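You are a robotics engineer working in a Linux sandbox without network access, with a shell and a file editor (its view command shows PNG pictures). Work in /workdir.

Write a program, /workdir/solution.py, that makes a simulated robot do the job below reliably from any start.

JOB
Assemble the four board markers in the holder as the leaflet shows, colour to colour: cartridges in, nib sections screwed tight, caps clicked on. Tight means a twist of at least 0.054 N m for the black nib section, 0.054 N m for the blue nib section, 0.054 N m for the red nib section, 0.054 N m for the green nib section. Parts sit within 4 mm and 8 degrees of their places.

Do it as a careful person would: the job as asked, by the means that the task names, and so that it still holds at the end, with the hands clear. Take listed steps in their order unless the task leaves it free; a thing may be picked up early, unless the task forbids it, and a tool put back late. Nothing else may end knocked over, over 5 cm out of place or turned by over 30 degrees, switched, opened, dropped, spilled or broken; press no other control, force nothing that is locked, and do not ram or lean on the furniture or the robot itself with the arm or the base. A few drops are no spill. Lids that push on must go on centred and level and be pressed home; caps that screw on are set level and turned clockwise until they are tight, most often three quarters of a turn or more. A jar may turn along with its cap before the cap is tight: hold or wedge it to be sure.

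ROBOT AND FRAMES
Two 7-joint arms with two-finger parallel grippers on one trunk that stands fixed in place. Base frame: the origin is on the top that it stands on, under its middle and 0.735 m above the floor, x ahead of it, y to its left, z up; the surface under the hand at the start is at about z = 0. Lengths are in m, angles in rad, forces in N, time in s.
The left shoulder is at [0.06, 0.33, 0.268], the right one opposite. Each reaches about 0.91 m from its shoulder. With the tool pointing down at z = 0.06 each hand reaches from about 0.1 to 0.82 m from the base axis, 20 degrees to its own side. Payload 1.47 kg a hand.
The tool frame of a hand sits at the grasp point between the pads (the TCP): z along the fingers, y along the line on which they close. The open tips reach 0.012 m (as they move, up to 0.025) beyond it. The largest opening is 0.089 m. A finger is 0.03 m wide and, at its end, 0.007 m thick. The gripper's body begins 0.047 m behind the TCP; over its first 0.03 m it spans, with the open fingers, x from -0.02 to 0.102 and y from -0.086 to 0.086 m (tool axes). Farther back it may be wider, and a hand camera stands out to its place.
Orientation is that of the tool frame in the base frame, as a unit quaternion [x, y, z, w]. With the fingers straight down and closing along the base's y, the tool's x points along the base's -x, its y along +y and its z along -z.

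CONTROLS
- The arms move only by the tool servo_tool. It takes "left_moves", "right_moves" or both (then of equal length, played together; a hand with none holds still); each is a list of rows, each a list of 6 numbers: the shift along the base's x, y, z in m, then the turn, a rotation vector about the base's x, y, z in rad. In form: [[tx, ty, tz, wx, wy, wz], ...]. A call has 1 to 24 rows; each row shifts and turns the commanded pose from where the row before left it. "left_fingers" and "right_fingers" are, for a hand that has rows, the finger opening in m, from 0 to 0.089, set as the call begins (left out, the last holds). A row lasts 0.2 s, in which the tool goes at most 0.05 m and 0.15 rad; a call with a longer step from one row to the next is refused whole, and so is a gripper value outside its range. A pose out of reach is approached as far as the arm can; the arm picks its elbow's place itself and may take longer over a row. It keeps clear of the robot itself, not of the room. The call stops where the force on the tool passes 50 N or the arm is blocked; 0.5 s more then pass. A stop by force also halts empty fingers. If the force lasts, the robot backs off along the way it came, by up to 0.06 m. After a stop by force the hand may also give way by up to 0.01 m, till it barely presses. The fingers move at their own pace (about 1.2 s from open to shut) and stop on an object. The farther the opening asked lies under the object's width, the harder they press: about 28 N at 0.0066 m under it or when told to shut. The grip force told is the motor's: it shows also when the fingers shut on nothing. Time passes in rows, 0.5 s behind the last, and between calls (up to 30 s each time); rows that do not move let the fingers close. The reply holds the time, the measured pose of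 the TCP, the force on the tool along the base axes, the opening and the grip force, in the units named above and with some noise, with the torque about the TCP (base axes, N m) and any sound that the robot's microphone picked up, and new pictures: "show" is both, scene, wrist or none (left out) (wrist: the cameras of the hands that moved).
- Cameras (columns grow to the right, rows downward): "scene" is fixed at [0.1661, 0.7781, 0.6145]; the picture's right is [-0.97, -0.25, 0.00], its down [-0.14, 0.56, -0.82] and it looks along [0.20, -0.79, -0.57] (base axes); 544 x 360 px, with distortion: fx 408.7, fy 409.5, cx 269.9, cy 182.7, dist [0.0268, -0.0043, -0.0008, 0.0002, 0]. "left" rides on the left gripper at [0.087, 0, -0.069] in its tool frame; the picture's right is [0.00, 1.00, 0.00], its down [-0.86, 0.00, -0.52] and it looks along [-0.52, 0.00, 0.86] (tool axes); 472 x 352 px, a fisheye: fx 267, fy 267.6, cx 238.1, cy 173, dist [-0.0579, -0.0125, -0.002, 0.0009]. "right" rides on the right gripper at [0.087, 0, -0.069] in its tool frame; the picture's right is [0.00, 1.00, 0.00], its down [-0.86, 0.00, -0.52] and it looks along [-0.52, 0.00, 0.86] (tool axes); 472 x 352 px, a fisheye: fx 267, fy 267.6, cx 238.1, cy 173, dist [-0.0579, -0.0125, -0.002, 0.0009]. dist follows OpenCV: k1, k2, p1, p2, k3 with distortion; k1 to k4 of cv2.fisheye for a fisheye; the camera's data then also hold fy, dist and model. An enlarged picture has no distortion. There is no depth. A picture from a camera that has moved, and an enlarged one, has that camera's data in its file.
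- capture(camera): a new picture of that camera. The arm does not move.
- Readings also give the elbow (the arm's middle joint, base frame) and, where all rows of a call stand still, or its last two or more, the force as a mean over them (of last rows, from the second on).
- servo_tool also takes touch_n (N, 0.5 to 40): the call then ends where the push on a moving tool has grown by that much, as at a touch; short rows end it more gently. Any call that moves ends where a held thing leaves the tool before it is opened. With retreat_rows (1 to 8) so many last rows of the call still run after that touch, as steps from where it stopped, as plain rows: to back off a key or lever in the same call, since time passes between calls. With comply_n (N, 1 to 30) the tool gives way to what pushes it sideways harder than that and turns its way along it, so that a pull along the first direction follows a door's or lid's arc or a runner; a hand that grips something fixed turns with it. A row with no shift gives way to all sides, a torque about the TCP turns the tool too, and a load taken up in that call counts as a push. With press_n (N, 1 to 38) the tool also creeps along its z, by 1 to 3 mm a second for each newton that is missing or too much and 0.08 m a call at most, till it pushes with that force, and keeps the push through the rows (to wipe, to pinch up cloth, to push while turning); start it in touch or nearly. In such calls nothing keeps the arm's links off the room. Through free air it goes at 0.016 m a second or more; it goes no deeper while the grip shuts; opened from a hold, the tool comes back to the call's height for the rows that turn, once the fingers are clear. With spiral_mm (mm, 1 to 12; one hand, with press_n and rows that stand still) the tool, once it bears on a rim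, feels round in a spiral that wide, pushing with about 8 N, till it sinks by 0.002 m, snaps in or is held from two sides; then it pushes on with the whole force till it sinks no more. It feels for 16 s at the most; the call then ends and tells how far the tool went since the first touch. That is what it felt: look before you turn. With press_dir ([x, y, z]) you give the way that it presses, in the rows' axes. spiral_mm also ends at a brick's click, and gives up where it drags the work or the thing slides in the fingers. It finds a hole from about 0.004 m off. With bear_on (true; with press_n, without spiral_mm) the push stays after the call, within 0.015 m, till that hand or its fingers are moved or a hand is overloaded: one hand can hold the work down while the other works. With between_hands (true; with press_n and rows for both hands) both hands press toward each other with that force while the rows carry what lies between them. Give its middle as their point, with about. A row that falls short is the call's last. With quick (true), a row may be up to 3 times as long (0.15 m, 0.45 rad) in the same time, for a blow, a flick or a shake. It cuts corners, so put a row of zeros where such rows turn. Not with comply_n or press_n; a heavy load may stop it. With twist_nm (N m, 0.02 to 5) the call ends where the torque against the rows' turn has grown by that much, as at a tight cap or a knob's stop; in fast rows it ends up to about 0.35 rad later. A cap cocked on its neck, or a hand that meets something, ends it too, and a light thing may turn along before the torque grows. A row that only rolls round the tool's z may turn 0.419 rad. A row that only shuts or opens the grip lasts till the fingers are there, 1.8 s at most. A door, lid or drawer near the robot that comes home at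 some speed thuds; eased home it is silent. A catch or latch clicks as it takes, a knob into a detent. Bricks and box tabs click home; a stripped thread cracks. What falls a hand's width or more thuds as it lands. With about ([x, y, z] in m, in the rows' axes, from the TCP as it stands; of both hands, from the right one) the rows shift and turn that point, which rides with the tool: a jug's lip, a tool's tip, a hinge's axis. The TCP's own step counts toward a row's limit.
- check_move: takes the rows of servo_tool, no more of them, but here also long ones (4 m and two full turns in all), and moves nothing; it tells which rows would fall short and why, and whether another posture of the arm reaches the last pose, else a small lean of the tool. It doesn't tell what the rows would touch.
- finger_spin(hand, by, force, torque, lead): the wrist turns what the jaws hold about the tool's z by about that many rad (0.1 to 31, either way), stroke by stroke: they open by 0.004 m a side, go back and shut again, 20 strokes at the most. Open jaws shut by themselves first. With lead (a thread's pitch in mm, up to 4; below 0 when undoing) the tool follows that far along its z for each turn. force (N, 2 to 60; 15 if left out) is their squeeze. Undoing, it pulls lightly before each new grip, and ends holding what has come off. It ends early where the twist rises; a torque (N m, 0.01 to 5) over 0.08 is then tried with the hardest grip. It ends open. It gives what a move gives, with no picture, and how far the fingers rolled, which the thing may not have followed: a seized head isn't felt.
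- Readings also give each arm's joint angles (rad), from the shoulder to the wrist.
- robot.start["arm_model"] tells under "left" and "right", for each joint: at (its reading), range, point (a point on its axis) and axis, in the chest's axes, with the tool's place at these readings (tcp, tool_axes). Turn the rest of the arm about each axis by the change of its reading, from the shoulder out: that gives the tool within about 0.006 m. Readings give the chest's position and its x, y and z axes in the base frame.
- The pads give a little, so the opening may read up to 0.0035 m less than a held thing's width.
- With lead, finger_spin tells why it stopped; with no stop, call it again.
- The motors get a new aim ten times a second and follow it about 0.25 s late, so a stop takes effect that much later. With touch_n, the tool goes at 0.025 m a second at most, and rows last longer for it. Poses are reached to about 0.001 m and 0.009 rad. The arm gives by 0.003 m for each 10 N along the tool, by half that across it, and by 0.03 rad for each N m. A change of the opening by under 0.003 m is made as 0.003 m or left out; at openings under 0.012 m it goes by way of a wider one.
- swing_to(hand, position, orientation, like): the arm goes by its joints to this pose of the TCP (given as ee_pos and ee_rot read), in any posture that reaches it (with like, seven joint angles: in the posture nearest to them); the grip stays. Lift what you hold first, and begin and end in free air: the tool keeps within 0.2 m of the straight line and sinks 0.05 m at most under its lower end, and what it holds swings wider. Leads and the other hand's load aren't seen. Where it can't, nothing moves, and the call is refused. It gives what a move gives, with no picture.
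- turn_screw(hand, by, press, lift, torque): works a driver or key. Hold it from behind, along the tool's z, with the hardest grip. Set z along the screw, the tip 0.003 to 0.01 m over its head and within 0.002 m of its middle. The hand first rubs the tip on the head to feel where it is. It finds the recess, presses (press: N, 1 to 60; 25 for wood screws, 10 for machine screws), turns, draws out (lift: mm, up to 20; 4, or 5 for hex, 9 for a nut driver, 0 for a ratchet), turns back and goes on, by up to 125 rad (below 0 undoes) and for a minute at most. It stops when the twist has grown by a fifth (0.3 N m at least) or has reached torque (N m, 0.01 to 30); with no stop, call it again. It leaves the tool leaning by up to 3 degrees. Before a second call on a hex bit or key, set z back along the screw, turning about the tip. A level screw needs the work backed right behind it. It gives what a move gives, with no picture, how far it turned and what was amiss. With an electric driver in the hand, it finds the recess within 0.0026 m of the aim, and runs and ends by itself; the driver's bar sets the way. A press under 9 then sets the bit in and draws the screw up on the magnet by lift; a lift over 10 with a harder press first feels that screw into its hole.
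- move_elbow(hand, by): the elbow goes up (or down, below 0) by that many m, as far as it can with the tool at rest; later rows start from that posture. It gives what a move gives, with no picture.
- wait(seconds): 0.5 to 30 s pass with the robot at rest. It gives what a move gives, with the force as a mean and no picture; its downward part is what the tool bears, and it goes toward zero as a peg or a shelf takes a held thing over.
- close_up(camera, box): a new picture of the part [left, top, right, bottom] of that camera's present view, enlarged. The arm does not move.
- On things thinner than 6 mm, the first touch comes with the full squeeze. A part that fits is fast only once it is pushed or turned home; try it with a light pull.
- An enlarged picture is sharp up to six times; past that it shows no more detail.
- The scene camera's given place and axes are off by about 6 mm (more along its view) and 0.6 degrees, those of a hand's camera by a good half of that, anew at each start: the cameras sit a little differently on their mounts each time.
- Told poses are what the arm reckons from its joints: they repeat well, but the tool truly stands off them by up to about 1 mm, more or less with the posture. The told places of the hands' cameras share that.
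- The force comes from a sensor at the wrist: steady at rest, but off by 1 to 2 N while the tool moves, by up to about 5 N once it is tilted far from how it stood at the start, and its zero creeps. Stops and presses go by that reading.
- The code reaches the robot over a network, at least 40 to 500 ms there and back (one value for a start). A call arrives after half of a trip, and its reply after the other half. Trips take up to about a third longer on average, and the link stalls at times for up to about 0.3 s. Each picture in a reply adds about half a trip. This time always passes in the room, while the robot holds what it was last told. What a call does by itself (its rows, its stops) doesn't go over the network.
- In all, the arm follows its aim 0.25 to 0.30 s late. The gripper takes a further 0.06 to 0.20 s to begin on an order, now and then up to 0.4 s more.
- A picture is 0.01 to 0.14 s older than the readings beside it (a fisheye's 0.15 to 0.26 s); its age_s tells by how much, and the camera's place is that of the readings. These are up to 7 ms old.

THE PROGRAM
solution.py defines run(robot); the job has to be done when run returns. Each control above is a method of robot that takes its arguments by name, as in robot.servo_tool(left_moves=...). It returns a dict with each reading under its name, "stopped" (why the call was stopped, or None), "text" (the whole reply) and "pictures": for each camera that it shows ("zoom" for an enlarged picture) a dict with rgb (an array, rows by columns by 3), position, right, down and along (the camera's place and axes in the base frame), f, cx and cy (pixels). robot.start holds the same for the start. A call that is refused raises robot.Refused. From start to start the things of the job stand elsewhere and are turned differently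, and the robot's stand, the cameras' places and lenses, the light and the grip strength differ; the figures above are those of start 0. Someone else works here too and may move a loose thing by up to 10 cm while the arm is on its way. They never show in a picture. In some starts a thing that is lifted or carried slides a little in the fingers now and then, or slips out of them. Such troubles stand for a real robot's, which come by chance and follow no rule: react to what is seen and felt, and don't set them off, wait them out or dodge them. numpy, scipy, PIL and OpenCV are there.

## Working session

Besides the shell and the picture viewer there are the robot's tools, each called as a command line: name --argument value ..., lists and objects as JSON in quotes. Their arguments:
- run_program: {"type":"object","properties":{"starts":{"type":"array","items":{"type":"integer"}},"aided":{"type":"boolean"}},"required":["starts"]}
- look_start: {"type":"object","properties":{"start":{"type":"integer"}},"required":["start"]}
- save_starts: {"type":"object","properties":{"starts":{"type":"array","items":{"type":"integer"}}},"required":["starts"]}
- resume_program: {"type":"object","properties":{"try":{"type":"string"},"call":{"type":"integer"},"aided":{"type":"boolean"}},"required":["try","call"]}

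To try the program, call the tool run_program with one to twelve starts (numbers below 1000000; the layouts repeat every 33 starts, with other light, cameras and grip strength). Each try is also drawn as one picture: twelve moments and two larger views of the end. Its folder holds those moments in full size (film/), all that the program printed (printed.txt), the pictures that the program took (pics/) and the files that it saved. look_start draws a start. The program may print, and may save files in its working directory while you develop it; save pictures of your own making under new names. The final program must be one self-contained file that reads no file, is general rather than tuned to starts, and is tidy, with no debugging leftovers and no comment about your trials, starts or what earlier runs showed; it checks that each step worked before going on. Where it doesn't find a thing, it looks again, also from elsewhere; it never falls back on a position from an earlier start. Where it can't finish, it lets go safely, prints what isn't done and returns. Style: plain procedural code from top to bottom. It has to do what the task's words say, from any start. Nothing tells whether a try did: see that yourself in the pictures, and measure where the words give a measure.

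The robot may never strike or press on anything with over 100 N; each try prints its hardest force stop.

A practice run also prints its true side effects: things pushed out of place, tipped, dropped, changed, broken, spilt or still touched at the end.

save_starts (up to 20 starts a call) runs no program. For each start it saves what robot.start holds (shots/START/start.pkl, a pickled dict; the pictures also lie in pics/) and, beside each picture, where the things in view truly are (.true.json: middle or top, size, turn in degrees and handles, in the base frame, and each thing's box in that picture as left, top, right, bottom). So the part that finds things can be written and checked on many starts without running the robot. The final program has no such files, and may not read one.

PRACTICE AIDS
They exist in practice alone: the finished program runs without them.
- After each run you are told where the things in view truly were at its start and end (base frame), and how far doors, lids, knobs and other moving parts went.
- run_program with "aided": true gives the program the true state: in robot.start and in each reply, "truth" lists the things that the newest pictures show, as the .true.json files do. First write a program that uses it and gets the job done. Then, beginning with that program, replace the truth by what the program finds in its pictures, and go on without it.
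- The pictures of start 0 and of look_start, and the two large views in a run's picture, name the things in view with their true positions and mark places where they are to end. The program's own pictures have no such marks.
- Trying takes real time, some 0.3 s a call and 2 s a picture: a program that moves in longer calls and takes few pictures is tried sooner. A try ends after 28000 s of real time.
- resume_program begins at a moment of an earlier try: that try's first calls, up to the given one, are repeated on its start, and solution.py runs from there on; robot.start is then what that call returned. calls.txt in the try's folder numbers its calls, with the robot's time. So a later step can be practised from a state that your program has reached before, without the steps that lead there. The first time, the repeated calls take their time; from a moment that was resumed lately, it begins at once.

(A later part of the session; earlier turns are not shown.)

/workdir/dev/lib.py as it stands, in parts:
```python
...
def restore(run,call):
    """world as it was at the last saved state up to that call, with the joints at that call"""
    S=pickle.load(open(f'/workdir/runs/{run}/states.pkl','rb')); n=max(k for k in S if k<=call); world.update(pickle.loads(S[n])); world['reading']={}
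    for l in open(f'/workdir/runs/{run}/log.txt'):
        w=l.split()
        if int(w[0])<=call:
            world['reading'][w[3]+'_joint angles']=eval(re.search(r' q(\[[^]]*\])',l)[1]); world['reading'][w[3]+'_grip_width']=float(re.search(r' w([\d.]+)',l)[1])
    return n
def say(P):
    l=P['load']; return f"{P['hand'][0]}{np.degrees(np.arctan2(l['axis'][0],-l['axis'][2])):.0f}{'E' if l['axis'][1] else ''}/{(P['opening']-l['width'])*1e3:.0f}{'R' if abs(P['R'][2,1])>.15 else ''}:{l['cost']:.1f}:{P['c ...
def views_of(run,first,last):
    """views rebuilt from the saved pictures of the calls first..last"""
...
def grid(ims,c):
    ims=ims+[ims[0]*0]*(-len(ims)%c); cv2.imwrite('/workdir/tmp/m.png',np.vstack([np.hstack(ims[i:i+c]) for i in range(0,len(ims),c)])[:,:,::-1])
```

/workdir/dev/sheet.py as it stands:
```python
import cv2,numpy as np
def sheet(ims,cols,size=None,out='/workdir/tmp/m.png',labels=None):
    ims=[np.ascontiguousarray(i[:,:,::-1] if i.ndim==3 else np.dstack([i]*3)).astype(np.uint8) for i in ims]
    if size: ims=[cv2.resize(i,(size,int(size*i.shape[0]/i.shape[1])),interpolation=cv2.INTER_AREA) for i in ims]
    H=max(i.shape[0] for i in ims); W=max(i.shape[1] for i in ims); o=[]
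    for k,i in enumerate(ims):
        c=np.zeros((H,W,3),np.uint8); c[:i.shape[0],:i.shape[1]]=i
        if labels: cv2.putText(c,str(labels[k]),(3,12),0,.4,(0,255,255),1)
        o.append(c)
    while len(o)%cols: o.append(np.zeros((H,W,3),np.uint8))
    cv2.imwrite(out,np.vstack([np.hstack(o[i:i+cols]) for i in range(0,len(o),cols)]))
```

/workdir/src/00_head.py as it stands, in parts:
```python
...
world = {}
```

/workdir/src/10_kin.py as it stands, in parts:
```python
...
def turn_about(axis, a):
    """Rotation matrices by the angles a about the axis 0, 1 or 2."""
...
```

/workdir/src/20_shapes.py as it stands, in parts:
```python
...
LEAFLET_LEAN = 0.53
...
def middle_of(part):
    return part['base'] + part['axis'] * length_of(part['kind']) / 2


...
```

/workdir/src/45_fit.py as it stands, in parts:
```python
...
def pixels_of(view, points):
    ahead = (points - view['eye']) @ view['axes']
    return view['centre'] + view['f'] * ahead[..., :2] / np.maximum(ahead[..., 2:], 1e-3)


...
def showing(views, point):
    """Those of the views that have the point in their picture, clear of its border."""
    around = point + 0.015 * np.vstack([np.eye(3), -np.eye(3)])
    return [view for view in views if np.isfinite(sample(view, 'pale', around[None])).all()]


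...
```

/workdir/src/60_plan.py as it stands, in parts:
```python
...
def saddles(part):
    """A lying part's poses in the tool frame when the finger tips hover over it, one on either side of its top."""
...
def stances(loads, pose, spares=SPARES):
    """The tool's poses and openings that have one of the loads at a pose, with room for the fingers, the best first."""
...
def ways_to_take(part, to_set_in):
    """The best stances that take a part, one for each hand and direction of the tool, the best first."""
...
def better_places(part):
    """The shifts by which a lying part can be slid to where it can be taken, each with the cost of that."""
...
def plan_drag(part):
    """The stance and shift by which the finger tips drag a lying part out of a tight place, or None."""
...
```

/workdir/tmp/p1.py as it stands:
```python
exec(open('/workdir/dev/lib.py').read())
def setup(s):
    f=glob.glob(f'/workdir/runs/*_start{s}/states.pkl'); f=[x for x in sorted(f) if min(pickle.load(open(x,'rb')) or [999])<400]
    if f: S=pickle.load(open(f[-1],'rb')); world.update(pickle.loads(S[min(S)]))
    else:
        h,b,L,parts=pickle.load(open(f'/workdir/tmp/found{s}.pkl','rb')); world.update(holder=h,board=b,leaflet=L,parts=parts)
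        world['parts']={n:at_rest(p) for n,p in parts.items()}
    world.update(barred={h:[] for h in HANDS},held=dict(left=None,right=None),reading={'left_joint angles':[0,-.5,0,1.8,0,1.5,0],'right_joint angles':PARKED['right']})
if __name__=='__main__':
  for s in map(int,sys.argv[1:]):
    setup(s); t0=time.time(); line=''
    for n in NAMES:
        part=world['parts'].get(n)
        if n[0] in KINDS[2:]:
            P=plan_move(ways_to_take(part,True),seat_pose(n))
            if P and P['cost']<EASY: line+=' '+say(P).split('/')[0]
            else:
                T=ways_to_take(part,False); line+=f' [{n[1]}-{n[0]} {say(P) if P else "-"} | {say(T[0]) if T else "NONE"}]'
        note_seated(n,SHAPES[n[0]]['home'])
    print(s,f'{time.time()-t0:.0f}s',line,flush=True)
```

```bash
cd /workdir; cat src/80_top.py src/90_job.py; cat dev/trace.py; cat dev/build.sh; cat dev/ed.py
```

```text
# ---------------------------------------------------------------- working on a marker from above
TWIST = 0.09


def stance_on_top(part, opening):
    """The best stance with the fingers straight down over a seated part, with the rolls that are free there."""
    load = dict(part, base=UP * (fingertip(opening) + NIB_SHOULDER), axis=-UP)
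    options = []
    for hand, azimuth in itertools.product(HANDS, np.arange(8) * np.pi / 4):
        R = frame(-UP, heading(azimuth))
        stance = with_posture(hand, dict(load=load, p=part['base'] - R @ load['base'], R=R, opening=opening, cost=0))
        if stance:
            low = slide(hand, stance['above'][None], stance['p'] - forward(hand, stance['above'])['p'][0])[0][-1, 0]
            rolls = np.linspace(-4, 4, 81)
            q = low + np.outer(rolls * np.sign(forward(hand, low)['axes'][0, 6, 2]), np.eye(7)[6])
            solids = room_solids() + robot_solids(hand)
            free = (np.abs(q[:, 6]) < 2.1) & (arm_gap(hand, q, gripper_balls(opening), solids) > 0.015)
            if free[40]:
                stretch = rolls[ndimage.label(free)[0] == ndimage.label(free)[0][40]]
                options.append(dict(stance, rolls=(stretch[0], stretch[-1]),
                                    cost=stance['cost'] - 0.5 * np.ptp(stretch) + 0.2 * abs(stretch.mean())))
    return cheapest(options)


def roll_to(stance, roll, p, **options):
    """Takes the tool to a place, and rolls it the direct way to an angle that is counted from the stance."""
    here, R = tool_pose(stance['hand'])
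    now = np.arctan2(*(R @ stance['R'].T)[[1, 0], 0])
    now += 2 * np.pi * np.round((np.mean(stance['rolls']) - now) / (2 * np.pi))
    servo(stance['hand'], p - here, UP * (roll - now), turn_step=0.14 if np.linalg.norm(p - here) > 0.003 else 0.4, **options)
    return settle_at(stance['hand'], p, turn_about(2, roll) @ stance['R'])


def look_down_on(stance, part):
    """A seated part's pose as the hand sees it from above in two rolls, or None if it isn't there."""
    hover, middle = stance['p'] + UP * 0.055, np.mean(stance['rolls'])
    if feel_to(stance['hand'], hover, tool_pose(stance['hand'])[1]) > 0.005:
        return None
    views = []
    for roll in np.clip([middle - 1.1, middle + 1.1], *stance['rolls']):
        roll_to(stance, roll, hover)
        views.append(close_up(stance['hand'], middle_of(part), 0.04))
    for shift, turn in ((0.002, 0.03), (0.0007, 0.015)):
        part = fit_part(part, views, np.eye(3), (shift, shift, shift, turn, turn, 0))
    return part if part['match'] > FAIR_MATCH else None


def come_over(name, opening):
    """Brings a hand over a seated part; returns its stance and the part's exact pose, or None if it isn't there."""
    for attempt in range(2):
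        stance = stance_on_top(world['parts'][name], opening)
        if stance:
            set_fingers(stance['hand'], opening)
            part = go_to(stance['hand'], stance['above']) and look_down_on(stance, world['parts'][name])
            if part:
                return stance, part
            rise_clear(stance['hand'])
        if attempt == 0:
            look_for_holder()
    return None


def bear_down(hand, p, force):
    """Builds up or eases off a push on what is under the tool, and keeps the tool over the place meanwhile."""
    start = reading(hand, 'ft_force')[2]
    for push in np.linspace(start, force, int(abs(force - start) / 9) + 2)[1:].tolist() + [force]:
        servo(hand, (p - tool_pose(hand)[0]) * [1, 1, 0], rows=4, press_n=max(push, 1))


def stroke(stance, p, angle, force, **options):
    """Grips the nib section and turns it, clockwise for an angle above zero, while pressing it down.

    The push keeps the barrel from turning along. Tells whether the turn was stopped.
    """
    hand, middle = stance['hand'], np.mean(stance['rolls'])
    roll_to(stance, middle + angle / 2, p)
    set_fingers(hand, 0.008)
    bear_down(hand, p, force)
    stopped = servo(hand, turn=-UP * angle, press_n=force, **options)
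    bear_down(hand, p, 1)
    set_fingers(hand, stance['opening'])
    return stopped


def screw_tight(name):
    """Screws a seated nib section down until the twist is reached. Tells 'done', 'failed' or that it is 'gone'."""
    found = come_over(name, 0.028)
    if not found:
        return 'gone'
    stance, nib = found
    hand, sweep = stance['hand'], np.ptp(stance['rolls'])
    tight = seat_pose(name)['base'][2] - SHAPES['nib']['home']
    for _ in range(3):
        top = nib['base'] + nib['axis'] * NIB_SHOULDER + UP * (fingertip(0) + 0.002)
        depth = max(nib['base'][2] - tight, 0)
        settle_at(hand, top + UP * 0.035, tool_pose(hand)[1])
        if feel_to(hand, top, tool_pose(hand)[1], 3) > 0.003:
            break
        gained = 0
        while gained < depth + 0.001:
            stroke(stance, top - UP * min(gained, depth), sweep, 14 if gained else 6, turn_step=0.25)
            gained += 0.93 * THREAD_PITCH * sweep / (2 * np.pi)
        stops = 0
        for _ in range(5):
            if stops < 2:
                stops += bool(stroke(stance, top - UP * depth, min(sweep, 1.5), 32, turn_step=0.07, twist_nm=TWIST))
        nib = look_down_on(stance, world['parts'][name])
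        if not nib:
            break
        if stops == 2 and nib['base'][2] < tight + 0.002:
            rise_clear(hand)
            note_seated(name, SHAPES['nib']['home'])
            return 'done'
    rise_clear(hand)
    return 'failed'


def click_on(name):
    """Presses a seated cap home with the shut fingers. Tells 'done', 'failed' or that it is 'gone'."""
    found = come_over(name, 0.028)
    if not found:
        return 'gone'
    stance, cap = found
    hand, R = stance['hand'], tool_pose(stance['hand'])[1]
    top = cap['base'] + cap['axis'] * length_of('cap') + UP * fingertip(0)
    set_fingers(hand, 0)
    if settle_at(hand, top + UP * 0.008, R):
        feel_to(hand, top - UP * 0.004, R, 2, 0.002)
        bear_down(hand, top, 18)
        if 'snap' not in world['heard']:
            bear_down(hand, top, 30)
        bear_down(hand, top, 1)
    servo(hand, UP * 0.02)
    set_fingers(hand, stance['opening'])
    cap = look_down_on(stance, cap)
    rise_clear(hand)
    home = seat_pose(name)['base'][2] - SHAPES['cap']['home']
    if cap and cap['base'][2] < home + (0.003 if 'snap' in world['heard'] else 0.001):
        note_seated(name, SHAPES['cap']['home'])
        return 'done'
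    return 'failed' if cap else 'gone'


def check_standing(name):
    """Looks whether a barrel or a cartridge has sunk into its place. Tells 'done' or that it is 'gone'."""
    note_seated(name, SHAPES[name[0]]['home'])
    part = world['parts'][name]
    top = part['base'] + UP * length_of(name[0])
    hand = min(HANDS, key=lambda hand: np.linalg.norm(tool_pose(hand)[0] - top))
    views = [close_up(hand, top - UP * 0.02, 0.05)]
    for attempt in range(2):
        matches = [fit_part(part, [view], np.eye(3), (0.0015, 0.0015, 0, 0, 0, 0))['match'] for view in views]
        if max(matches, default=0) > (0.7 if name[0] == 'cartridge' else 0.4):
            return 'done'
        if attempt == 0 and look_for_holder():
            part = world['parts'][name]
            views = look_round(part['base'] + UP * (length_of(name[0]) - 0.02), 0.3, 0.05)
    return 'gone'
# ---------------------------------------------------------------- the job
def fit_in(name):
    """Brings one part in and, if it is a nib section or a cap, fastens it; tells whether that worked."""
    finish = {'nib': screw_tight, 'cap': click_on}.get(name[0], check_standing)
    for _ in range(3):
        if 'sunk' not in world['parts'][name] and not bring_in(name):
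            return False
        outcome = finish(name)
        if outcome == 'done':
            return True
        if outcome == 'gone' and not look_for(name, world['parts'][name]['base']):
            return False
    return False


def assemble(steps):
    """Does the steps in their order, and strikes off each one that is done."""
    for hand in HANDS:
        servo(hand, UP * max(0.001, 0.34 - tool_pose(hand)[0][2]), step=0.04)
    if calibrate('right') and calibrate('left') and take_stock():
        while steps and fit_in(steps[0]):
            steps.pop(0)


def withdraw(hand):
    """Puts down what the hand may still hold, and takes it out of the way."""
    load = world['held'][hand]
    places = open_places((load['kind'], load['colour'])) if load else []
    lay_down(hand, places)
    if still_held(hand):
        if places:
            servo(hand, (middle_of(places[0]) - tool_pose(hand)[0]) * [1, 1, 0], touch_n=5)
        servo(hand, -UP * tool_pose(hand)[0][2], step=0.005, touch_n=3)
        let_go(hand, load['width'] + 0.01)
    rise_clear(hand)
    park(hand)


def run(robot):
    world.update(robot=robot, reading=robot.start, heard='', parts={}, held=dict.fromkeys(HANDS),
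                 barred={hand: [] for hand in HANDS}, chance=np.random.default_rng(0))
    world['lens'] = {hand: read_lens(hand) for hand in HANDS}
    steps = list(itertools.product(KINDS, COLOURS))
    try:
        assemble(steps)
    except robot.Refused as refusal:
        print('The robot refused a call:', refusal)
    for hand in HANDS:
        withdraw(hand)
    if steps:
        print('Not done:', ', '.join(f'{colour} {kind}' for kind, colour in steps))
    else:
        print('All four markers are assembled.')
# ---- development tracing (not part of the final program)
import pickle, time, traceback, base64, zlib
np.set_printoptions(precision=4, suppress=True, linewidth=200)
_T = dict(n=0, truth={}, t=0, depth=0, tiles=[], log=[], t0=time.time(), last=None)
_TN = {'barrel': 'barrel', 'cartridge': 'ink cartridge', 'nib': 'nib section', 'cap': 'marker cap'}
def _say(*a):
    with open('trace.txt', 'a') as f: print(f"{_T['n']}" + ' ' * min(_T['depth'], 2), *a, file=f)
def _mm(v): return '(' + ' '.join(f'{x*1e3:.1f}' for x in v) + ')'
class _Proxy:
    def __init__(s, r): s.r = r; s.start = r.start; s.Refused = r.Refused
    def __getattr__(s, k):
        def f(**a):
            try: r = getattr(s.r, k)(**a)
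            except s.Refused as e:
                _T['n'] += 1; _say('REFUSED', k, a.get('hand'), np.round(a.get('like', []), 2).tolist(), str(e)[:200]); raise
            _T['n'] += 1; _T['t'] = r.get('t', _T['t'])
            if k == 'close_up': _T['truth'] = {t['name']: t for t in r.get('truth', [])}
            ex = [l for l in r['text'].split('\n') if l and not l.startswith(('left_', 'right_', 'chest', 't:', 'left joints', 'right joints', 'stopped in row'))] if k != 'close_up' else []
            h = a.get('hand') or ('left' if 'left_moves' in a else 'right')
            if k != 'close_up':
                rows = a.get(h + '_moves')
                _T['log'].append(f"{_T['n']} {_T['t']:.1f} {k} {h} " + (f"{len(rows)}x{_mm(np.sum(rows, 0)[:3])}{np.sum(rows, 0)[3:].round(2)} " if rows else '')
                    + str({x: y for x, y in a.items() if 'moves' not in x and x not in ('hand', 'position', 'orientation', 'like')})
                    + f" -> {_mm(r[h + '_ee_pos'])} F{r[h + '_ft_force']} T{r[h + '_wrist_torque'][2]} w{r[h + '_grip_width']} q{np.round(r[h + '_joint angles'], 2).tolist()} {r['stopped'] or ''} {ex or ''}")
            if r.get('stopped') and 'touch_n' not in a and 'twist_nm' not in a and 'spiral_mm' not in a or ex or 'spiral_mm' in a: _say('  !', k[:5], (r['stopped'] or '').replace('stopped in row 4 (left hand): ', '')[:(14 if 'spiral_mm' in a else 110)], ' | '.join(ex).replace('the left tool went since the first touch:', 'went')[:200])
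            return r
        return f
def _err(part):
    t = _T['truth'].get(part['colour'] + ' ' + _TN[part['kind']])
    return f"err{_mm(middle_of(part) - t['centre'])} tilt{t['tilt']}" if t else ''
def _tile(view, parts, label):
    im = ((view['rgb'] / 255.) ** .75 * 255).astype('uint8').copy()
    for part in parts:
        sh = SHAPES[part['kind']]
        P, _ = part_edges(sum(sh.get('held' if 'width' in part else 'seated' if 'sunk' in part else 'edges', sh['edges']).values(), []), view['eye'], part['base'][None], part['axis'][None])
        for a in pixels_of(view, P[0]): cv2.circle(im, tuple(np.clip(a, -999, 999).round().astype(int).tolist()), 1, (255, 255, 0), -1)
    im = cv2.resize(im, (320, 320), interpolation=cv2.INTER_AREA); cv2.putText(im, f"{_T['n']} {label}", (3, 14), 0, .45, (255, 0, 255), 1)
    _T['tiles'].append(im)
def _wrap(name, before=None, after=None):
    f = globals()[name]
    def g(*a, **k):
        if before: before(*a, **k)
        _T['depth'] += 1
        try: r = f(*a, **k)
        finally: _T['depth'] -= 1
        if after: after(r, *a, **k)
        return r
    globals()[name] = g
def _state():
    return {k: v for k, v in world.items() if k not in ('robot', 'reading')}
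def _check(*a):
    _T.setdefault('states', {})[_T['n']] = pickle.dumps(_state())
def _st(P):
    l = P['load']; return f"{P['hand']} b{np.degrees(np.arctan2(l['axis'][0], -l['axis'][2])):.0f}{'E' if l['axis'][1] else ''} open+{(P['opening'] - l['width']) * 1e3:.0f} roll{P['R'][2, 1]:.1f} grip{l['cost']:.1f} cost{P['cost']:.1f}"
_fp = fit_part
def fit_part(*a, **k):
    _T['last'] = _fp(*a, **k); _T['views'] = a[1]; return _T['last']
def _keep(tag): _T.setdefault('kept', []).append((_T['n'], tag, _T['last'], [{k: v for k, v in w.items() if k not in COLOURS + ('light', 'pale', 'r', 'g', 'b')} for w in _T['views']], _T['truth']))
_wrap('calibrate', after=lambda r, h: _say('calibrate', h, r, _mm(world['lens'][h]['eye'] - CAMERA_PLACE)))
_wrap('take_stock', after=lambda r: _say('stock', r, 'holder', world.get('holder', {}).get('match'), 'missing', [n for n in itertools.product(KINDS, COLOURS) if n not in world['parts']], [round(float(p['match']), 2) for p in world['parts'].values()]))
_wrap('confirm', after=lambda r, p: (_say('confirm', p['colour'], p['kind'], r, f"{p['match']:.2f}->{_T['last']['match']:.2f}", _mm(middle_of(_T['last'])), _err(_T['last'])), r or _tile(_T['views'][0], [_T['last']], 'rejected')))
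_wrap('fit_in', before=lambda n: (_check(), _say('==', *n)), after=lambda r, n: r or _say('FAILED', *n))
_wrap('take', before=lambda s: _say('take', _st(s)), after=lambda r, s: r == 'held' or _say('TAKE', r))
_wrap('see_again', after=lambda r, h, p: (_say('see', f"{_T['last']['match']:.2f}", 'moved', _mm(middle_of(_T['last']) - middle_of(p)), _err(_T['last'])), _tile(_T['views'][0], [_T['last']], 'see'), _keep('see')))
def _rel(p):
    a, b = (_T['truth'].get(p['colour'] + n) for n in (' nib section', ' barrel'))
    if p['kind'] != 'nib' or not (a and b): return ''
    rel = a['yaw'] - b['yaw']; return f"rel {(_T.setdefault('rel' + p['colour'], rel) - rel + 180) % 360 - 180:.0f}"
def _fih(r, l, v):
    p, R = v[-1]['p'], v[-1]['R']; fit = _T['last']; _T['hand'] = in_base_frame(r, p, R)
    if len(v) < 2: return
    _T['last'] = l; _T['views'] = v; _keep('hand')
    t = _T['truth'].get(l['colour'] + ' ' + _TN[l['kind']])
    _say('in hand', f"{fit['match']:.2f}/{part_match(l, [dict(w, **{k: world['lens'][w['hand']][k] for k in ('eye', 'axes')}) for w in v], l['base'][None], l['axis'][None])[0]:.2f}", 'FIT' if r is not l else 'nom', _mm(fit['base'] - l['base']), f"turn {np.cross(l['axis'], fit['axis'])[1]:.3f}", t and 'true-nom(tool)' + _mm((t['centre'] - middle_of(in_base_frame(l, p, R))) @ R) + f" tilt{t['tilt']}")
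_wrap('fit_in_hand', after=_fih)
_wrap('fit_target', after=lambda r, n, v, bh: (_say('target', f"holder {_T['hm']:.2f}" if bh else f"{_T['last']['match']:.2f} " + _err(_T['last']), None if r is None else _mm(r - seat_pose(n)['base'])), _tile(v, [_T['hand'], _T['last']], 'aim'), _keep('target')))
_wrap('lower_in', after=lambda r, h, s: _say('lower_in' if r else 'LOWER_IN FAILED', _mm(in_base_frame(world['held'][h], *tool_pose(h))['base'] - s) if world['held'][h] else 'lost'))
_wrap('look_down_on', after=lambda r, s, p: (_say('top', f"{_T['last']['match']:.2f}", _mm(_T['last']['base'] - seat_pose((p['kind'], p['colour']))['base']), _T['last']['axis'][:2].round(3), _err(_T['last']), 'rolls', np.round(s['rolls'], 1), s['hand'], _rel(p)), _tile(_T['views'][0], [_T['last']], 'top'), _keep('top')))
_wrap('fit_holder', after=lambda r, *a: _T.update(hm=r['match']))
_wrap('drag', before=lambda s: _say('DRAG', _st(s), _mm(s['shift'])))
_wrap('come_down', after=lambda r, s: r == 'there' or _say('COME_DOWN', r))
_fh = find_holder
def find_holder(views):
    r = _fh(views)
    if 'holder' in world: _T['last'] = r; _T['views'] = views[:6]; len(views) < 7 and _keep('holder'); _say('find_holder', r and round(r['match'], 2))
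    return r
_wrap('look_for', before=lambda n, p: _say('LOOK_FOR', *n), after=lambda r, n, p: r or _say('NOT FOUND'))
_wrap('look_for_holder', before=lambda: _say('LOOK_FOR_HOLDER', _mm(world['holder']['top'])), after=lambda r: _say('holder', r, _mm(world['holder']['top'])))
_wrap('lay_down', before=lambda h, g: _say('LAY_DOWN'))
_wrap('travel', after=lambda r, *a: r or _say('TRAVEL FAILED'))
_wrap('check_standing', after=lambda r, n: _say('stands' if r == 'done' else 'STANDS NOT', f"{_T['last']['match']:.2f}", _err(_T['last'])))
_wrap('screw_tight', before=_check, after=lambda r, n: _say('screw', r))
_wrap('click_on', before=_check, after=lambda r, n: _say('click', r))
_wrap('stroke', after=lambda r, s, p, a, f, **k: f > 20 and _say('stroke', f, 'stopped' if r else 'free'))
def _dump():
    open('log.txt', 'w').write('\n'.join(_T['log']) + '\n')
    pickle.dump(_T.get('states'), open('states.pkl', 'wb'))
    if KEEP: pickle.dump(_T.get('kept'), open('kept.pkl', 'wb'))
    t = _T['tiles']
    for i in range(0, len(t), 20):
        s = t[i:i + 20]; s = s + [s[0] * 0] * (-len(s) % 5)
        cv2.imwrite(f'sheet{i // 20}.jpg', np.vstack([np.hstack(s[j:j + 5]) for j in range(0, len(s), 5)])[:, :, ::-1])
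    _say('real', round(time.time() - _T['t0']), 'sim', _T['t'])
KEEP = True
RESUME = None
_run = run
def run(robot):
    try:
        if RESUME:
            _T['n'] = RESUME[0]; world['barred'] = {h: [] for h in HANDS}; world.update(pickle.loads(zlib.decompress(base64.b64decode(RESUME[1]))), robot=_Proxy(robot), reading=robot.start)
            resumed()
        else: _run(_Proxy(robot))
    except Exception: _say(traceback.format_exc()); print('CRASH')
    _dump()
def resumed():
    for n in itertools.product(KINDS, COLOURS):
        done = world['parts'][n].get('sunk')
        if (done is None or n[0] in ('nib', 'cap') and not done) and not fit_in(n): break
#!/bin/bash
# dev/build.sh [extra files]: src/*.py (+ extras, appended) -> solution.py
cd /workdir; python3 - "$@" <<'P'
import sys,glob
parts=[open(f).read().strip('\n') for f in sorted(glob.glob('src/*.py'))+sys.argv[1:]]
open('solution.py','w').write('\n\n\n'.join(parts)+'\n')
P
python3 -c "import ast;ast.parse(open('/workdir/solution.py').read())"
def sub(f,a,b,n=1):
    s=open(f).read(); assert s.count(a)>=1,(f,a); open(f,'w').write(s.replace(a,b) if n==0 else s.replace(a,b,n))
def between(f,a,b,new):
    s=open(f).read(); i=s.index(a); j=s.index(b,i) if b else len(s); open(f,'w').write(s[:i]+new+s[j:])
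```

```bash
cd /workdir; cat tmp/p4.py; cat tmp/p2.py; cat dev/lib.py; tail -12 runs/038_start23/trace.txt; cat tmp/d3.py
```

```text
__name__='x'; exec(open('/workdir/tmp/p1.py').read())
for a in sys.argv[1:]:
    s,c,k=a.split(','); setup(int(s))
    for n in NAMES[:NAMES.index((k,c))]: note_seated(n,SHAPES[n[0]]['home'])
    t0=time.time(); part=world['parts'][k,c]; T=ways_to_take(part,False)
    print(a,'take',T and say(T[0]),'saddles',len(stances(saddles(part),part,[0])),'places',[(x[:2].round(3).tolist(),round(c,1)) for x,c in better_places(part)[:4]])
    P=plan_drag(part); print('   ',P and (say(P),P['shift']),round(time.time()-t0),flush=True)
__name__='x'; exec(open('/workdir/tmp/p1.py').read())
COL=dict(black=(0,0,0),blue=(255,80,0),red=(0,0,220),green=(0,160,0))
def topview(mark=(),k=760):
    im=np.full((int(.66*k),int(.7*k),3),255,np.uint8); y0=world['board'][0][1]+.35
    def px(p): return (int(round((y0-p[1])*k*16)),int(round((.64-p[0])*k*16)))
    def poly(c,ax,h,col):
        cv2.polylines(im,[np.array([px(c+ax@[a*h[0],b*h[1],0]) for a,b in((1,1),(1,-1),(-1,-1),(-1,1))])],True,col,1,cv2.LINE_AA,4)
    m,ax=world['board']; poly(m,ax,BOARD_HALF,(180,180,180))
    for y in (.125,-.125): poly(m+ax@[RACK_PLACE,y,0],ax,RACK_HALF,(90,90,90))
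    poly(world['holder']['top'],world['holder']['axes'],HOLDER_HALF,(0,0,0)); poly(*world['leaflet'],[.001,.213],(200,0,200))
    for c,r in ((SHOULDER['left'],.07),([0,0],.05)): cv2.circle(im,px(c),int(r*k*16),(150,150,150),1,cv2.LINE_AA,4)
    for n,p in world['parts'].items():
        if abs(p['axis'][2])>.7: cv2.circle(im,px(p['base']),int(radius_of(n[0])*k*16),COL[n[1]],-1 if p['axis'][2]>0 else 1,cv2.LINE_AA,4)
        else:
            for a,b,r in SHAPES[n[0]]['body']: poly(p['base']+p['axis']*(a+b)/2,frame(UP,p['axis']),[(b-a)/2,r],COL[n[1]])
            cv2.circle(im,px(p['base']),40,COL[n[1]],-1,cv2.LINE_AA,4)
        if n in mark: cv2.circle(im,px(middle_of(p)),int(.035*k*16),(0,200,255),1,cv2.LINE_AA,4)
    return im
if len(sys.argv)>1 and sys.argv[1]=='draw':
  ims=[]
  for a in sys.argv[2:]:
    s,*ms=a.split(','); setup(int(s)); im=topview([tuple(m.split('-')[::-1]) for m in ms]); cv2.putText(im,s,(5,25),0,.8,(0,0,0),2); ims.append(im)
  while len(ims)%3: ims.append(ims[0]*0+255)
  cv2.imwrite('/workdir/tmp/m.png',np.vstack([np.hstack(ims[i:i+3]) for i in range(0,len(ims),3)]))
import glob,pickle,json,time,sys,os
for _f in sorted(glob.glob('/workdir/src/*.py')): exec(compile(open(_f).read(),_f,'exec'))
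np.set_printoptions(precision=4,suppress=True,linewidth=180)
exec(open('/workdir/dev/sheet.py').read())
def datasets(new=False):
    out={}
    for f in sorted(glob.glob('/workdir/runs/028_start*/data.pkl')+glob.glob('/workdir/runs/03[01]_start*/data.pkl')):
        if new and '/031' not in f: continue
        out[int(f.split('start')[1].split('/')[0])]=f
    return dict(sorted(out.items()))
world['chance']=np.random.default_rng(0); world['barred']={h:[] for h in HANDS}
def load(s,cal=True):
    d=pickle.load(open(datasets()[s],'rb'))
    allv=d['views']+[v for vs in d.get('near',{}).values() for v in vs]
    for v in allv+d['fingers']:
        v['told']=(v['eye'],v['axes']); v['eye']=v['p']+v['R']@CAMERA_PLACE; v['axes']=v['R']@CAMERA_AXES; v['masked']=False
    d['off']={}
    for h in HANDS:
        d['off'][h],d['q'+h]=camera_offset([add_layers(v) for v in d['fingers'] if v['hand']==h])
    for v in allv:
        v['eye']=v['eye']+v['R']@d['off'][v['hand']]*cal; v['masked']=True; add_layers(v)
    d['all']=allv
    return d
TN={'barrel':'barrel','cartridge':'ink cartridge','nib':'nib section','cap':'marker cap'}
NAMES=[(k,c) for k in KINDS for c in COLOURS]
def tname(n): return n[1]+' '+TN[n[0]]
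def draw(v,part,half=.035,size=150):
    m=part['base']+part['axis']*SHAPES[part['kind']]['spot']; u=pixels_of(v,m); k=size/2/(half*v['f']/((m-v['eye'])@v['axes'])[2])
    M=np.array([[k,0,size/2-k*u[0]],[0,k,size/2-k*u[1]]]); im=cv2.warpAffine(v['rgb'],M,(size,size),flags=cv2.INTER_CUBIC)
    im=((im/255.)**.75*255).astype('uint8')
    P,W=part_edges(sum(SHAPES[part['kind']]['edges'].values(),[]),v['eye'],part['base'][None],part['axis'][None])
    for a in pixels_of(v,P[0])@M[:,:2].T+M[:,2]: cv2.circle(im,tuple(a.round().astype(int).tolist()),1 if size>200 else 0,(255,255,0),-1)
    cv2.circle(im,tuple((pixels_of(v,part['base'])@M[:,:2].T+M[:,2]).round().astype(int).tolist()),2,(255,0,255),-1)
    return im

def calibrated(s):
    d=load(s); h=find_holder(d['views'])
    for hand in HANDS:
        vs=[v for v in showing(d['all'],h['top']) if v['hand']==hand]
        if len(vs)>2:
            T=camera_turn(h,vs); d['turn']=Rotation.from_matrix(T).as_rotvec()
            for v in d['all']:
                if v['hand']==hand:
                    W=v['R']@T@v['R'].T; v['eye']=v['p']+W@(v['eye']-v['p']); v['axes']=W@v['axes']
    d['holder']=fit_holder(h,showing(d['all'],h['top']),(.001,.001,.001,.005))
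    return d
def cached(s):
    d=pickle.load(open(f'/tmp/cal{s}.pkl','rb')); d['all']=d['views']+[v for vs in d['near'].values() for v in vs]
    for v in d['all']: add_layers(v)
    return d
import re
def restore(run,call):
    """world as it was at the last saved state up to that call, with the joints at that call"""
    S=pickle.load(open(f'/workdir/runs/{run}/states.pkl','rb')); n=max(k for k in S if k<=call); world.update(pickle.loads(S[n])); world['reading']={}
    for l in open(f'/workdir/runs/{run}/log.txt'):
        w=l.split()
        if int(w[0])<=call:
            world['reading'][w[3]+'_joint angles']=eval(re.search(r' q(\[[^]]*\])',l)[1]); world['reading'][w[3]+'_grip_width']=float(re.search(r' w([\d.]+)',l)[1])
    return n
def say(P):
    l=P['load']; return f"{P['hand'][0]}{np.degrees(np.arctan2(l['axis'][0],-l['axis'][2])):.0f}{'E' if l['axis'][1] else ''}/{(P['opening']-l['width'])*1e3:.0f}{'R' if abs(P['R'][2,1])>.15 else ''}:{l['cost']:.1f}:{P['cost']:.1f}"
def views_of(run,first,last):
    """views rebuilt from the saved pictures of the calls first..last"""
    calls=[int(l.split()[0]) for l in open(f'/workdir/runs/{run}/calls.txt') if 'close_up' in l]; pics=sorted(glob.glob(f'/workdir/runs/{run}/pics/*_zoom.png'),key=lambda f:int(os.path.basename(f).split('_')[0]))
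    S=pickle.load(open(f'/workdir/runs/{run}/states.pkl','rb')); tr=open(f'/workdir/runs/{run}/trace.txt').read()
    lens=pickle.loads(S[min(S)])['lens'] if S else {h:dict(axes=CAMERA_AXES,eye=CAMERA_PLACE+np.array(re.search(f'calibrate {h} True \\(([^)]*)',tr)[1].split(),float)/1e3) for h in HANDS}
    L={int(l.split()[0]):l for l in open(f'/workdir/runs/{run}/log.txt')}; out=[]
    for n,f in zip(calls,pics):
        if first<=n<=last:
            j=json.load(open(f[:-3]+'json')); R=np.array([j['right'],j['down'],j['along']]).T@CAMERA_AXES.T; R=Rotation.from_matrix(R).as_matrix(); p=np.array(j['position'])-R@CAMERA_PLACE
            l=L[max(k for k in L if k<n and ' wait ' not in L[k])]; h=l.split()[3]; q=np.array(re.search(r'-> \(([^)]*)',l)[1].split(),float)/1e3
            out.append(add_layers(dict(rgb=cv2.imread(f)[:,:,::-1].copy(),f=j['f'],centre=np.array([j['cx'],j['cy']]),eye=p+R@lens[h]['eye'],axes=R@lens[h]['axes'],hand=h,p=p,R=R,masked=True,opening=float(re.search(r' w([\d.]+)',l)[1]),n=n)))
    return out
def grid(ims,c):
    ims=ims+[ims[0]*0]*(-len(ims)%c); cv2.imwrite('/workdir/tmp/m.png',np.vstack([np.hstack(ims[i:i+c]) for i in range(0,len(ims),c)])[:,:,::-1])
444  target 0.42 err(-0.9 -0.6 0.1) tilt0 (-0.3 -0.9 0.0)
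447  lower_in (-0.1 0.2 -0.0)
461   top 0.86 (-0.7 -0.3 0.1) [-0.    -0.002] err(-0.3 0.0 0.2) tilt0 rolls [-1.8  2.3] left rel 0
544   stroke 32 stopped
556   stroke 32 stopped
566   top 0.85 (-0.3 -1.1 -6.0) [ 0.003 -0.009] err(-0.8 0.1 0.1) tilt0 rolls [-1.8  2.3] left rel 0
567  screw done
567 == nib blue
567 FAILED nib blue
567 LAY_DOWN
569 LAY_DOWN
570 real 797 sim 934.6
exec(open('/workdir/dev/lib.py').read())
for f in sorted(glob.glob('/tmp/drop_*.pkl'))[int(sys.argv[1])::2]:
    world.update(pickle.load(open(f,'rb')),chance=np.random.default_rng(0)); world['barred']={h:[] for h in HANDS}
    world['reading']={h+'_joint angles':PARKED[h] for h in HANDS}
    _,run,k,c=f[:-4].split('_'); p=world['parts'][k,c]
    if not is_long(k) and p['base'][2]<.025 and abs(p['axis'][2])<.7: continue
    st,goals=plan_take((k,c)); dr=None if st else plan_drag(p)
    print(run,c,k,f"z{p['base'][2]:.3f} up{p['axis'][2]:.1f}",say(st) if st else 'DRAG' if dr else 'NONE',len(goals),flush=True)
```

```bash
cd /workdir; export OMP_NUM_THREADS=1 OPENBLAS_NUM_THREADS=1; cat > tmp/p5.py <<'E'
exec(open('/workdir/dev/lib.py').read())
run,call,k,c=sys.argv[1],int(sys.argv[2]),sys.argv[3],sys.argv[4]
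restore(run,call); part=world['parts'][k,c]
print(part); foot,ax=world['leaflet']; print('in leaflet frame', (part['base']-foot)@ax, part['axis']@ax, 'board', (part['base']-world['board'][0])@world['board'][1])
t0=time.time(); T=ways_to_take(part,False)
print('take',T and say(T[0]),'saddles',len(stances(saddles(part),part,[0])),'places',[(x[:2].round(3).tolist(),round(c,1)) for x,c in better_places(part)[:6]])
P=plan_drag(part); print('   ',P and (say(P),P['shift']),round(time.time()-t0),flush=True)
E
python3 tmp/p5.py 038_start23 567 nib blue; ls runs/038_start23 runs/038_start23/film | head -40; python3 tmp/p2.py draw 23,blue-nib 2,red-cap 13,black-cap
```

```text
{'kind': 'nib', 'colour': 'blue', 'base': array([0.5684, 0.3287, 0.0122]), 'axis': array([-0.8719, -0.4694, -0.1395]), 'match': np.float64(0.8686446134375517)}
in leaflet frame [0.0315 0.2311 0.0122] [-0.8688 -0.475  -0.1395] board [0.2323 0.2112 0.0122]
take [] saddles 0 places [([-0.012, 0.022], np.float64(9.0)), ([0.002, 0.07], np.float64(9.0)), ([0.001, 0.045], np.float64(9.8)), ([-0.021, 0.04], np.float64(10.7)), ([0.001, 0.025], np.float64(10.7)), ([-0.033, 0.062], np.float64(10.8))]
    None 15
runs/038_start23:
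calls.txt
film
film.png
kept.pkl
log.txt
pics
printed.txt
sheet0.jpg
solution.py
states.pkl
trace.txt

runs/038_start23/film:
00_0s.png
01_32s.png
02_58s.png
03_93s.png
04_162s.png
05_228s.png
06_283s.png
07_405s.png
08_557s.png
09_725s.png
10_806s.png
11_935s.png
```

View /workdir/tmp/m.png

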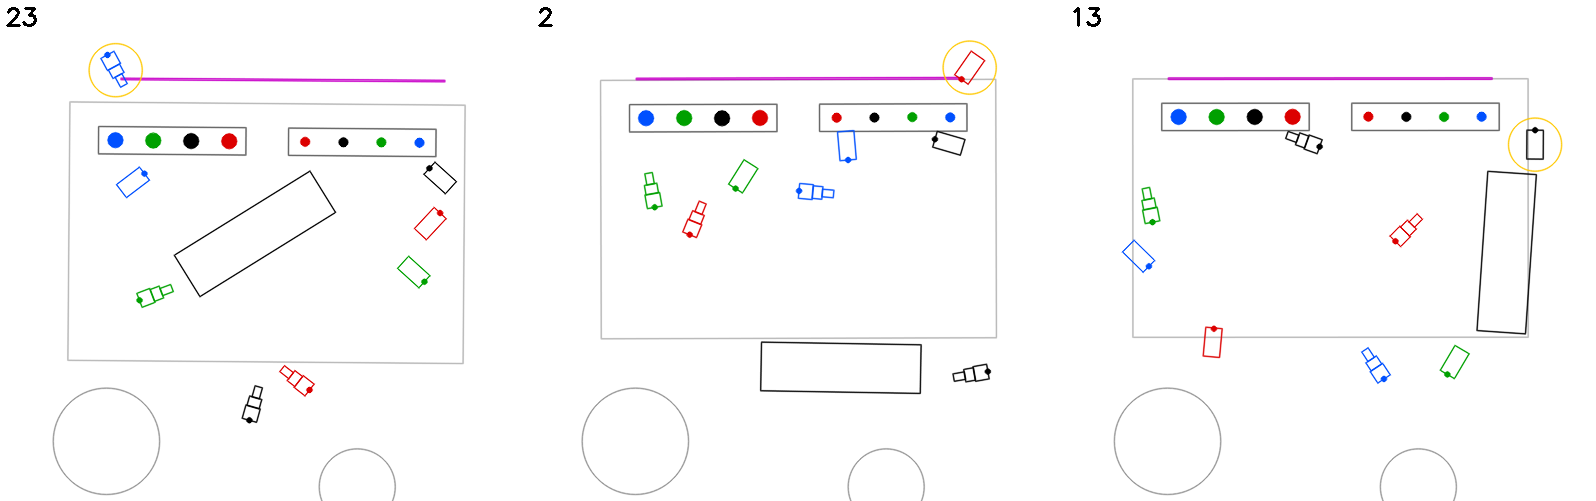

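```bash
cd /workdir; ls shots/23/pics; python3 -c "
import cv2,glob
ims=[cv2.imread(f) for f in sorted(glob.glob('shots/23/pics/*.png'))]
ims=[cv2.resize(i,None,fx=600/i.shape[0],fy=600/i.shape[0],interpolation=cv2.INTER_CUBIC) for i in ims]
import numpy as np
cv2.imwrite('tmp/m2.png',np.hstack(ims))"; cat tmp/p1.py
```

```text
000_left.json
000_left.png
000_left.true.json
000_right.json
000_right.png
000_right.true.json
000_scene.json
000_scene.png
000_scene.true.json
exec(open('/workdir/dev/lib.py').read())
def setup(s):
    f=glob.glob(f'/workdir/runs/*_start{s}/states.pkl'); f=[x for x in sorted(f) if min(pickle.load(open(x,'rb')) or [999])<400]
    if f: S=pickle.load(open(f[-1],'rb')); world.update(pickle.loads(S[min(S)]))
    else:
        h,b,L,parts=pickle.load(open(f'/workdir/tmp/found{s}.pkl','rb')); world.update(holder=h,board=b,leaflet=L,parts=parts)
        world['parts']={n:at_rest(p) for n,p in parts.items()}
    world.update(barred={h:[] for h in HANDS},held=dict(left=None,right=None),reading={'left_joint angles':[0,-.5,0,1.8,0,1.5,0],'right_joint angles':PARKED['right']})
if __name__=='__main__':
  for s in map(int,sys.argv[1:]):
    setup(s); t0=time.time(); line=''
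    for n in NAMES:
        part=world['parts'].get(n)
        if n[0] in KINDS[2:]:
            P=plan_move(ways_to_take(part,True),seat_pose(n))
            if P and P['cost']<EASY: line+=' '+say(P).split('/')[0]
            else:
                T=ways_to_take(part,False); line+=f' [{n[1]}-{n[0]} {say(P) if P else "-"} | {say(T[0]) if T else "NONE"}]'
        note_seated(n,SHAPES[n[0]]['home'])
    print(s,f'{time.time()-t0:.0f}s',line,flush=True)
```

```bash
cd /workdir; grep -n "confirm" runs/038_start23/trace.txt; export OMP_NUM_THREADS=1; cat > tmp/v1.py <<'E'
exec(open('/workdir/dev/lib.py').read())
run='038_start23'; restore(run,567); part=world['parts']['nib','blue']
V=showing(views_of(run,0,200),middle_of(part)); print(len(V))
V.sort(key=lambda v:-v['f']/np.linalg.norm(v['eye']-middle_of(part)))
ims=[]
foot,ax=world['leaflet']; lean=turn_about(1,LEAFLET_LEAN)
for v in V[:6]:
    m=middle_of(part); u=pixels_of(v,m); size=480; half=.07;k=size/2/(half*v['f']/((m-v['eye'])@v['axes'])[2])
    M=np.array([[k,0,size/2-k*u[0]],[0,k,size/2-k*u[1]]]); im=cv2.warpAffine(v['rgb'],M,(size,size),flags=cv2.INTER_CUBIC); im=((im/255.)**.75*255).astype('uint8')
    pts=[foot+ax@lean@[0,.21,u] for u in np.arange(0,.1,.01)]+[foot+ax@lean@[0,y,0] for y in np.arange(.1,.21,.01)]
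    for a in pixels_of(v,np.array(pts))@M[:,:2].T+M[:,2]: cv2.circle(im,tuple(a.round().astype(int).tolist()),2,(255,0,255),-1)
    ims.append(im)
grid(ims,3)
E
python3 tmp/v1.py
```

```text
3:110  confirm blue cap True 0.94->0.94 (400.7 295.1 19.7) err(-1.3 -0.9 0.7) tilt90
4:121  confirm red cap True 0.94->0.96 (346.5 -96.1 19.0) err(-0.5 -0.1 0.0) tilt90
5:131  confirm green cap True 0.92->0.94 (282.7 -74.3 19.5) 
6:144  confirm red nib True 0.89->0.91 (141.5 80.8 9.8) err(-0.5 -0.2 0.8) tilt98
7:153  confirm blue nib True 0.88->0.87 (548.3 317.9 10.0) err(-0.7 -0.1 1.0) tilt98
8:166  confirm green nib True 0.86->0.90 (253.6 265.2 17.2) err(-0.4 0.2 0.2) tilt98
9:180  confirm black cap True 0.79->0.78 (406.5 -109.1 19.7) err(-1.5 -0.1 0.7) tilt90
10:193  confirm black nib True 0.79->0.85 (109.6 135.8 10.3) err(-0.4 0.8 1.3) tilt99
8
```

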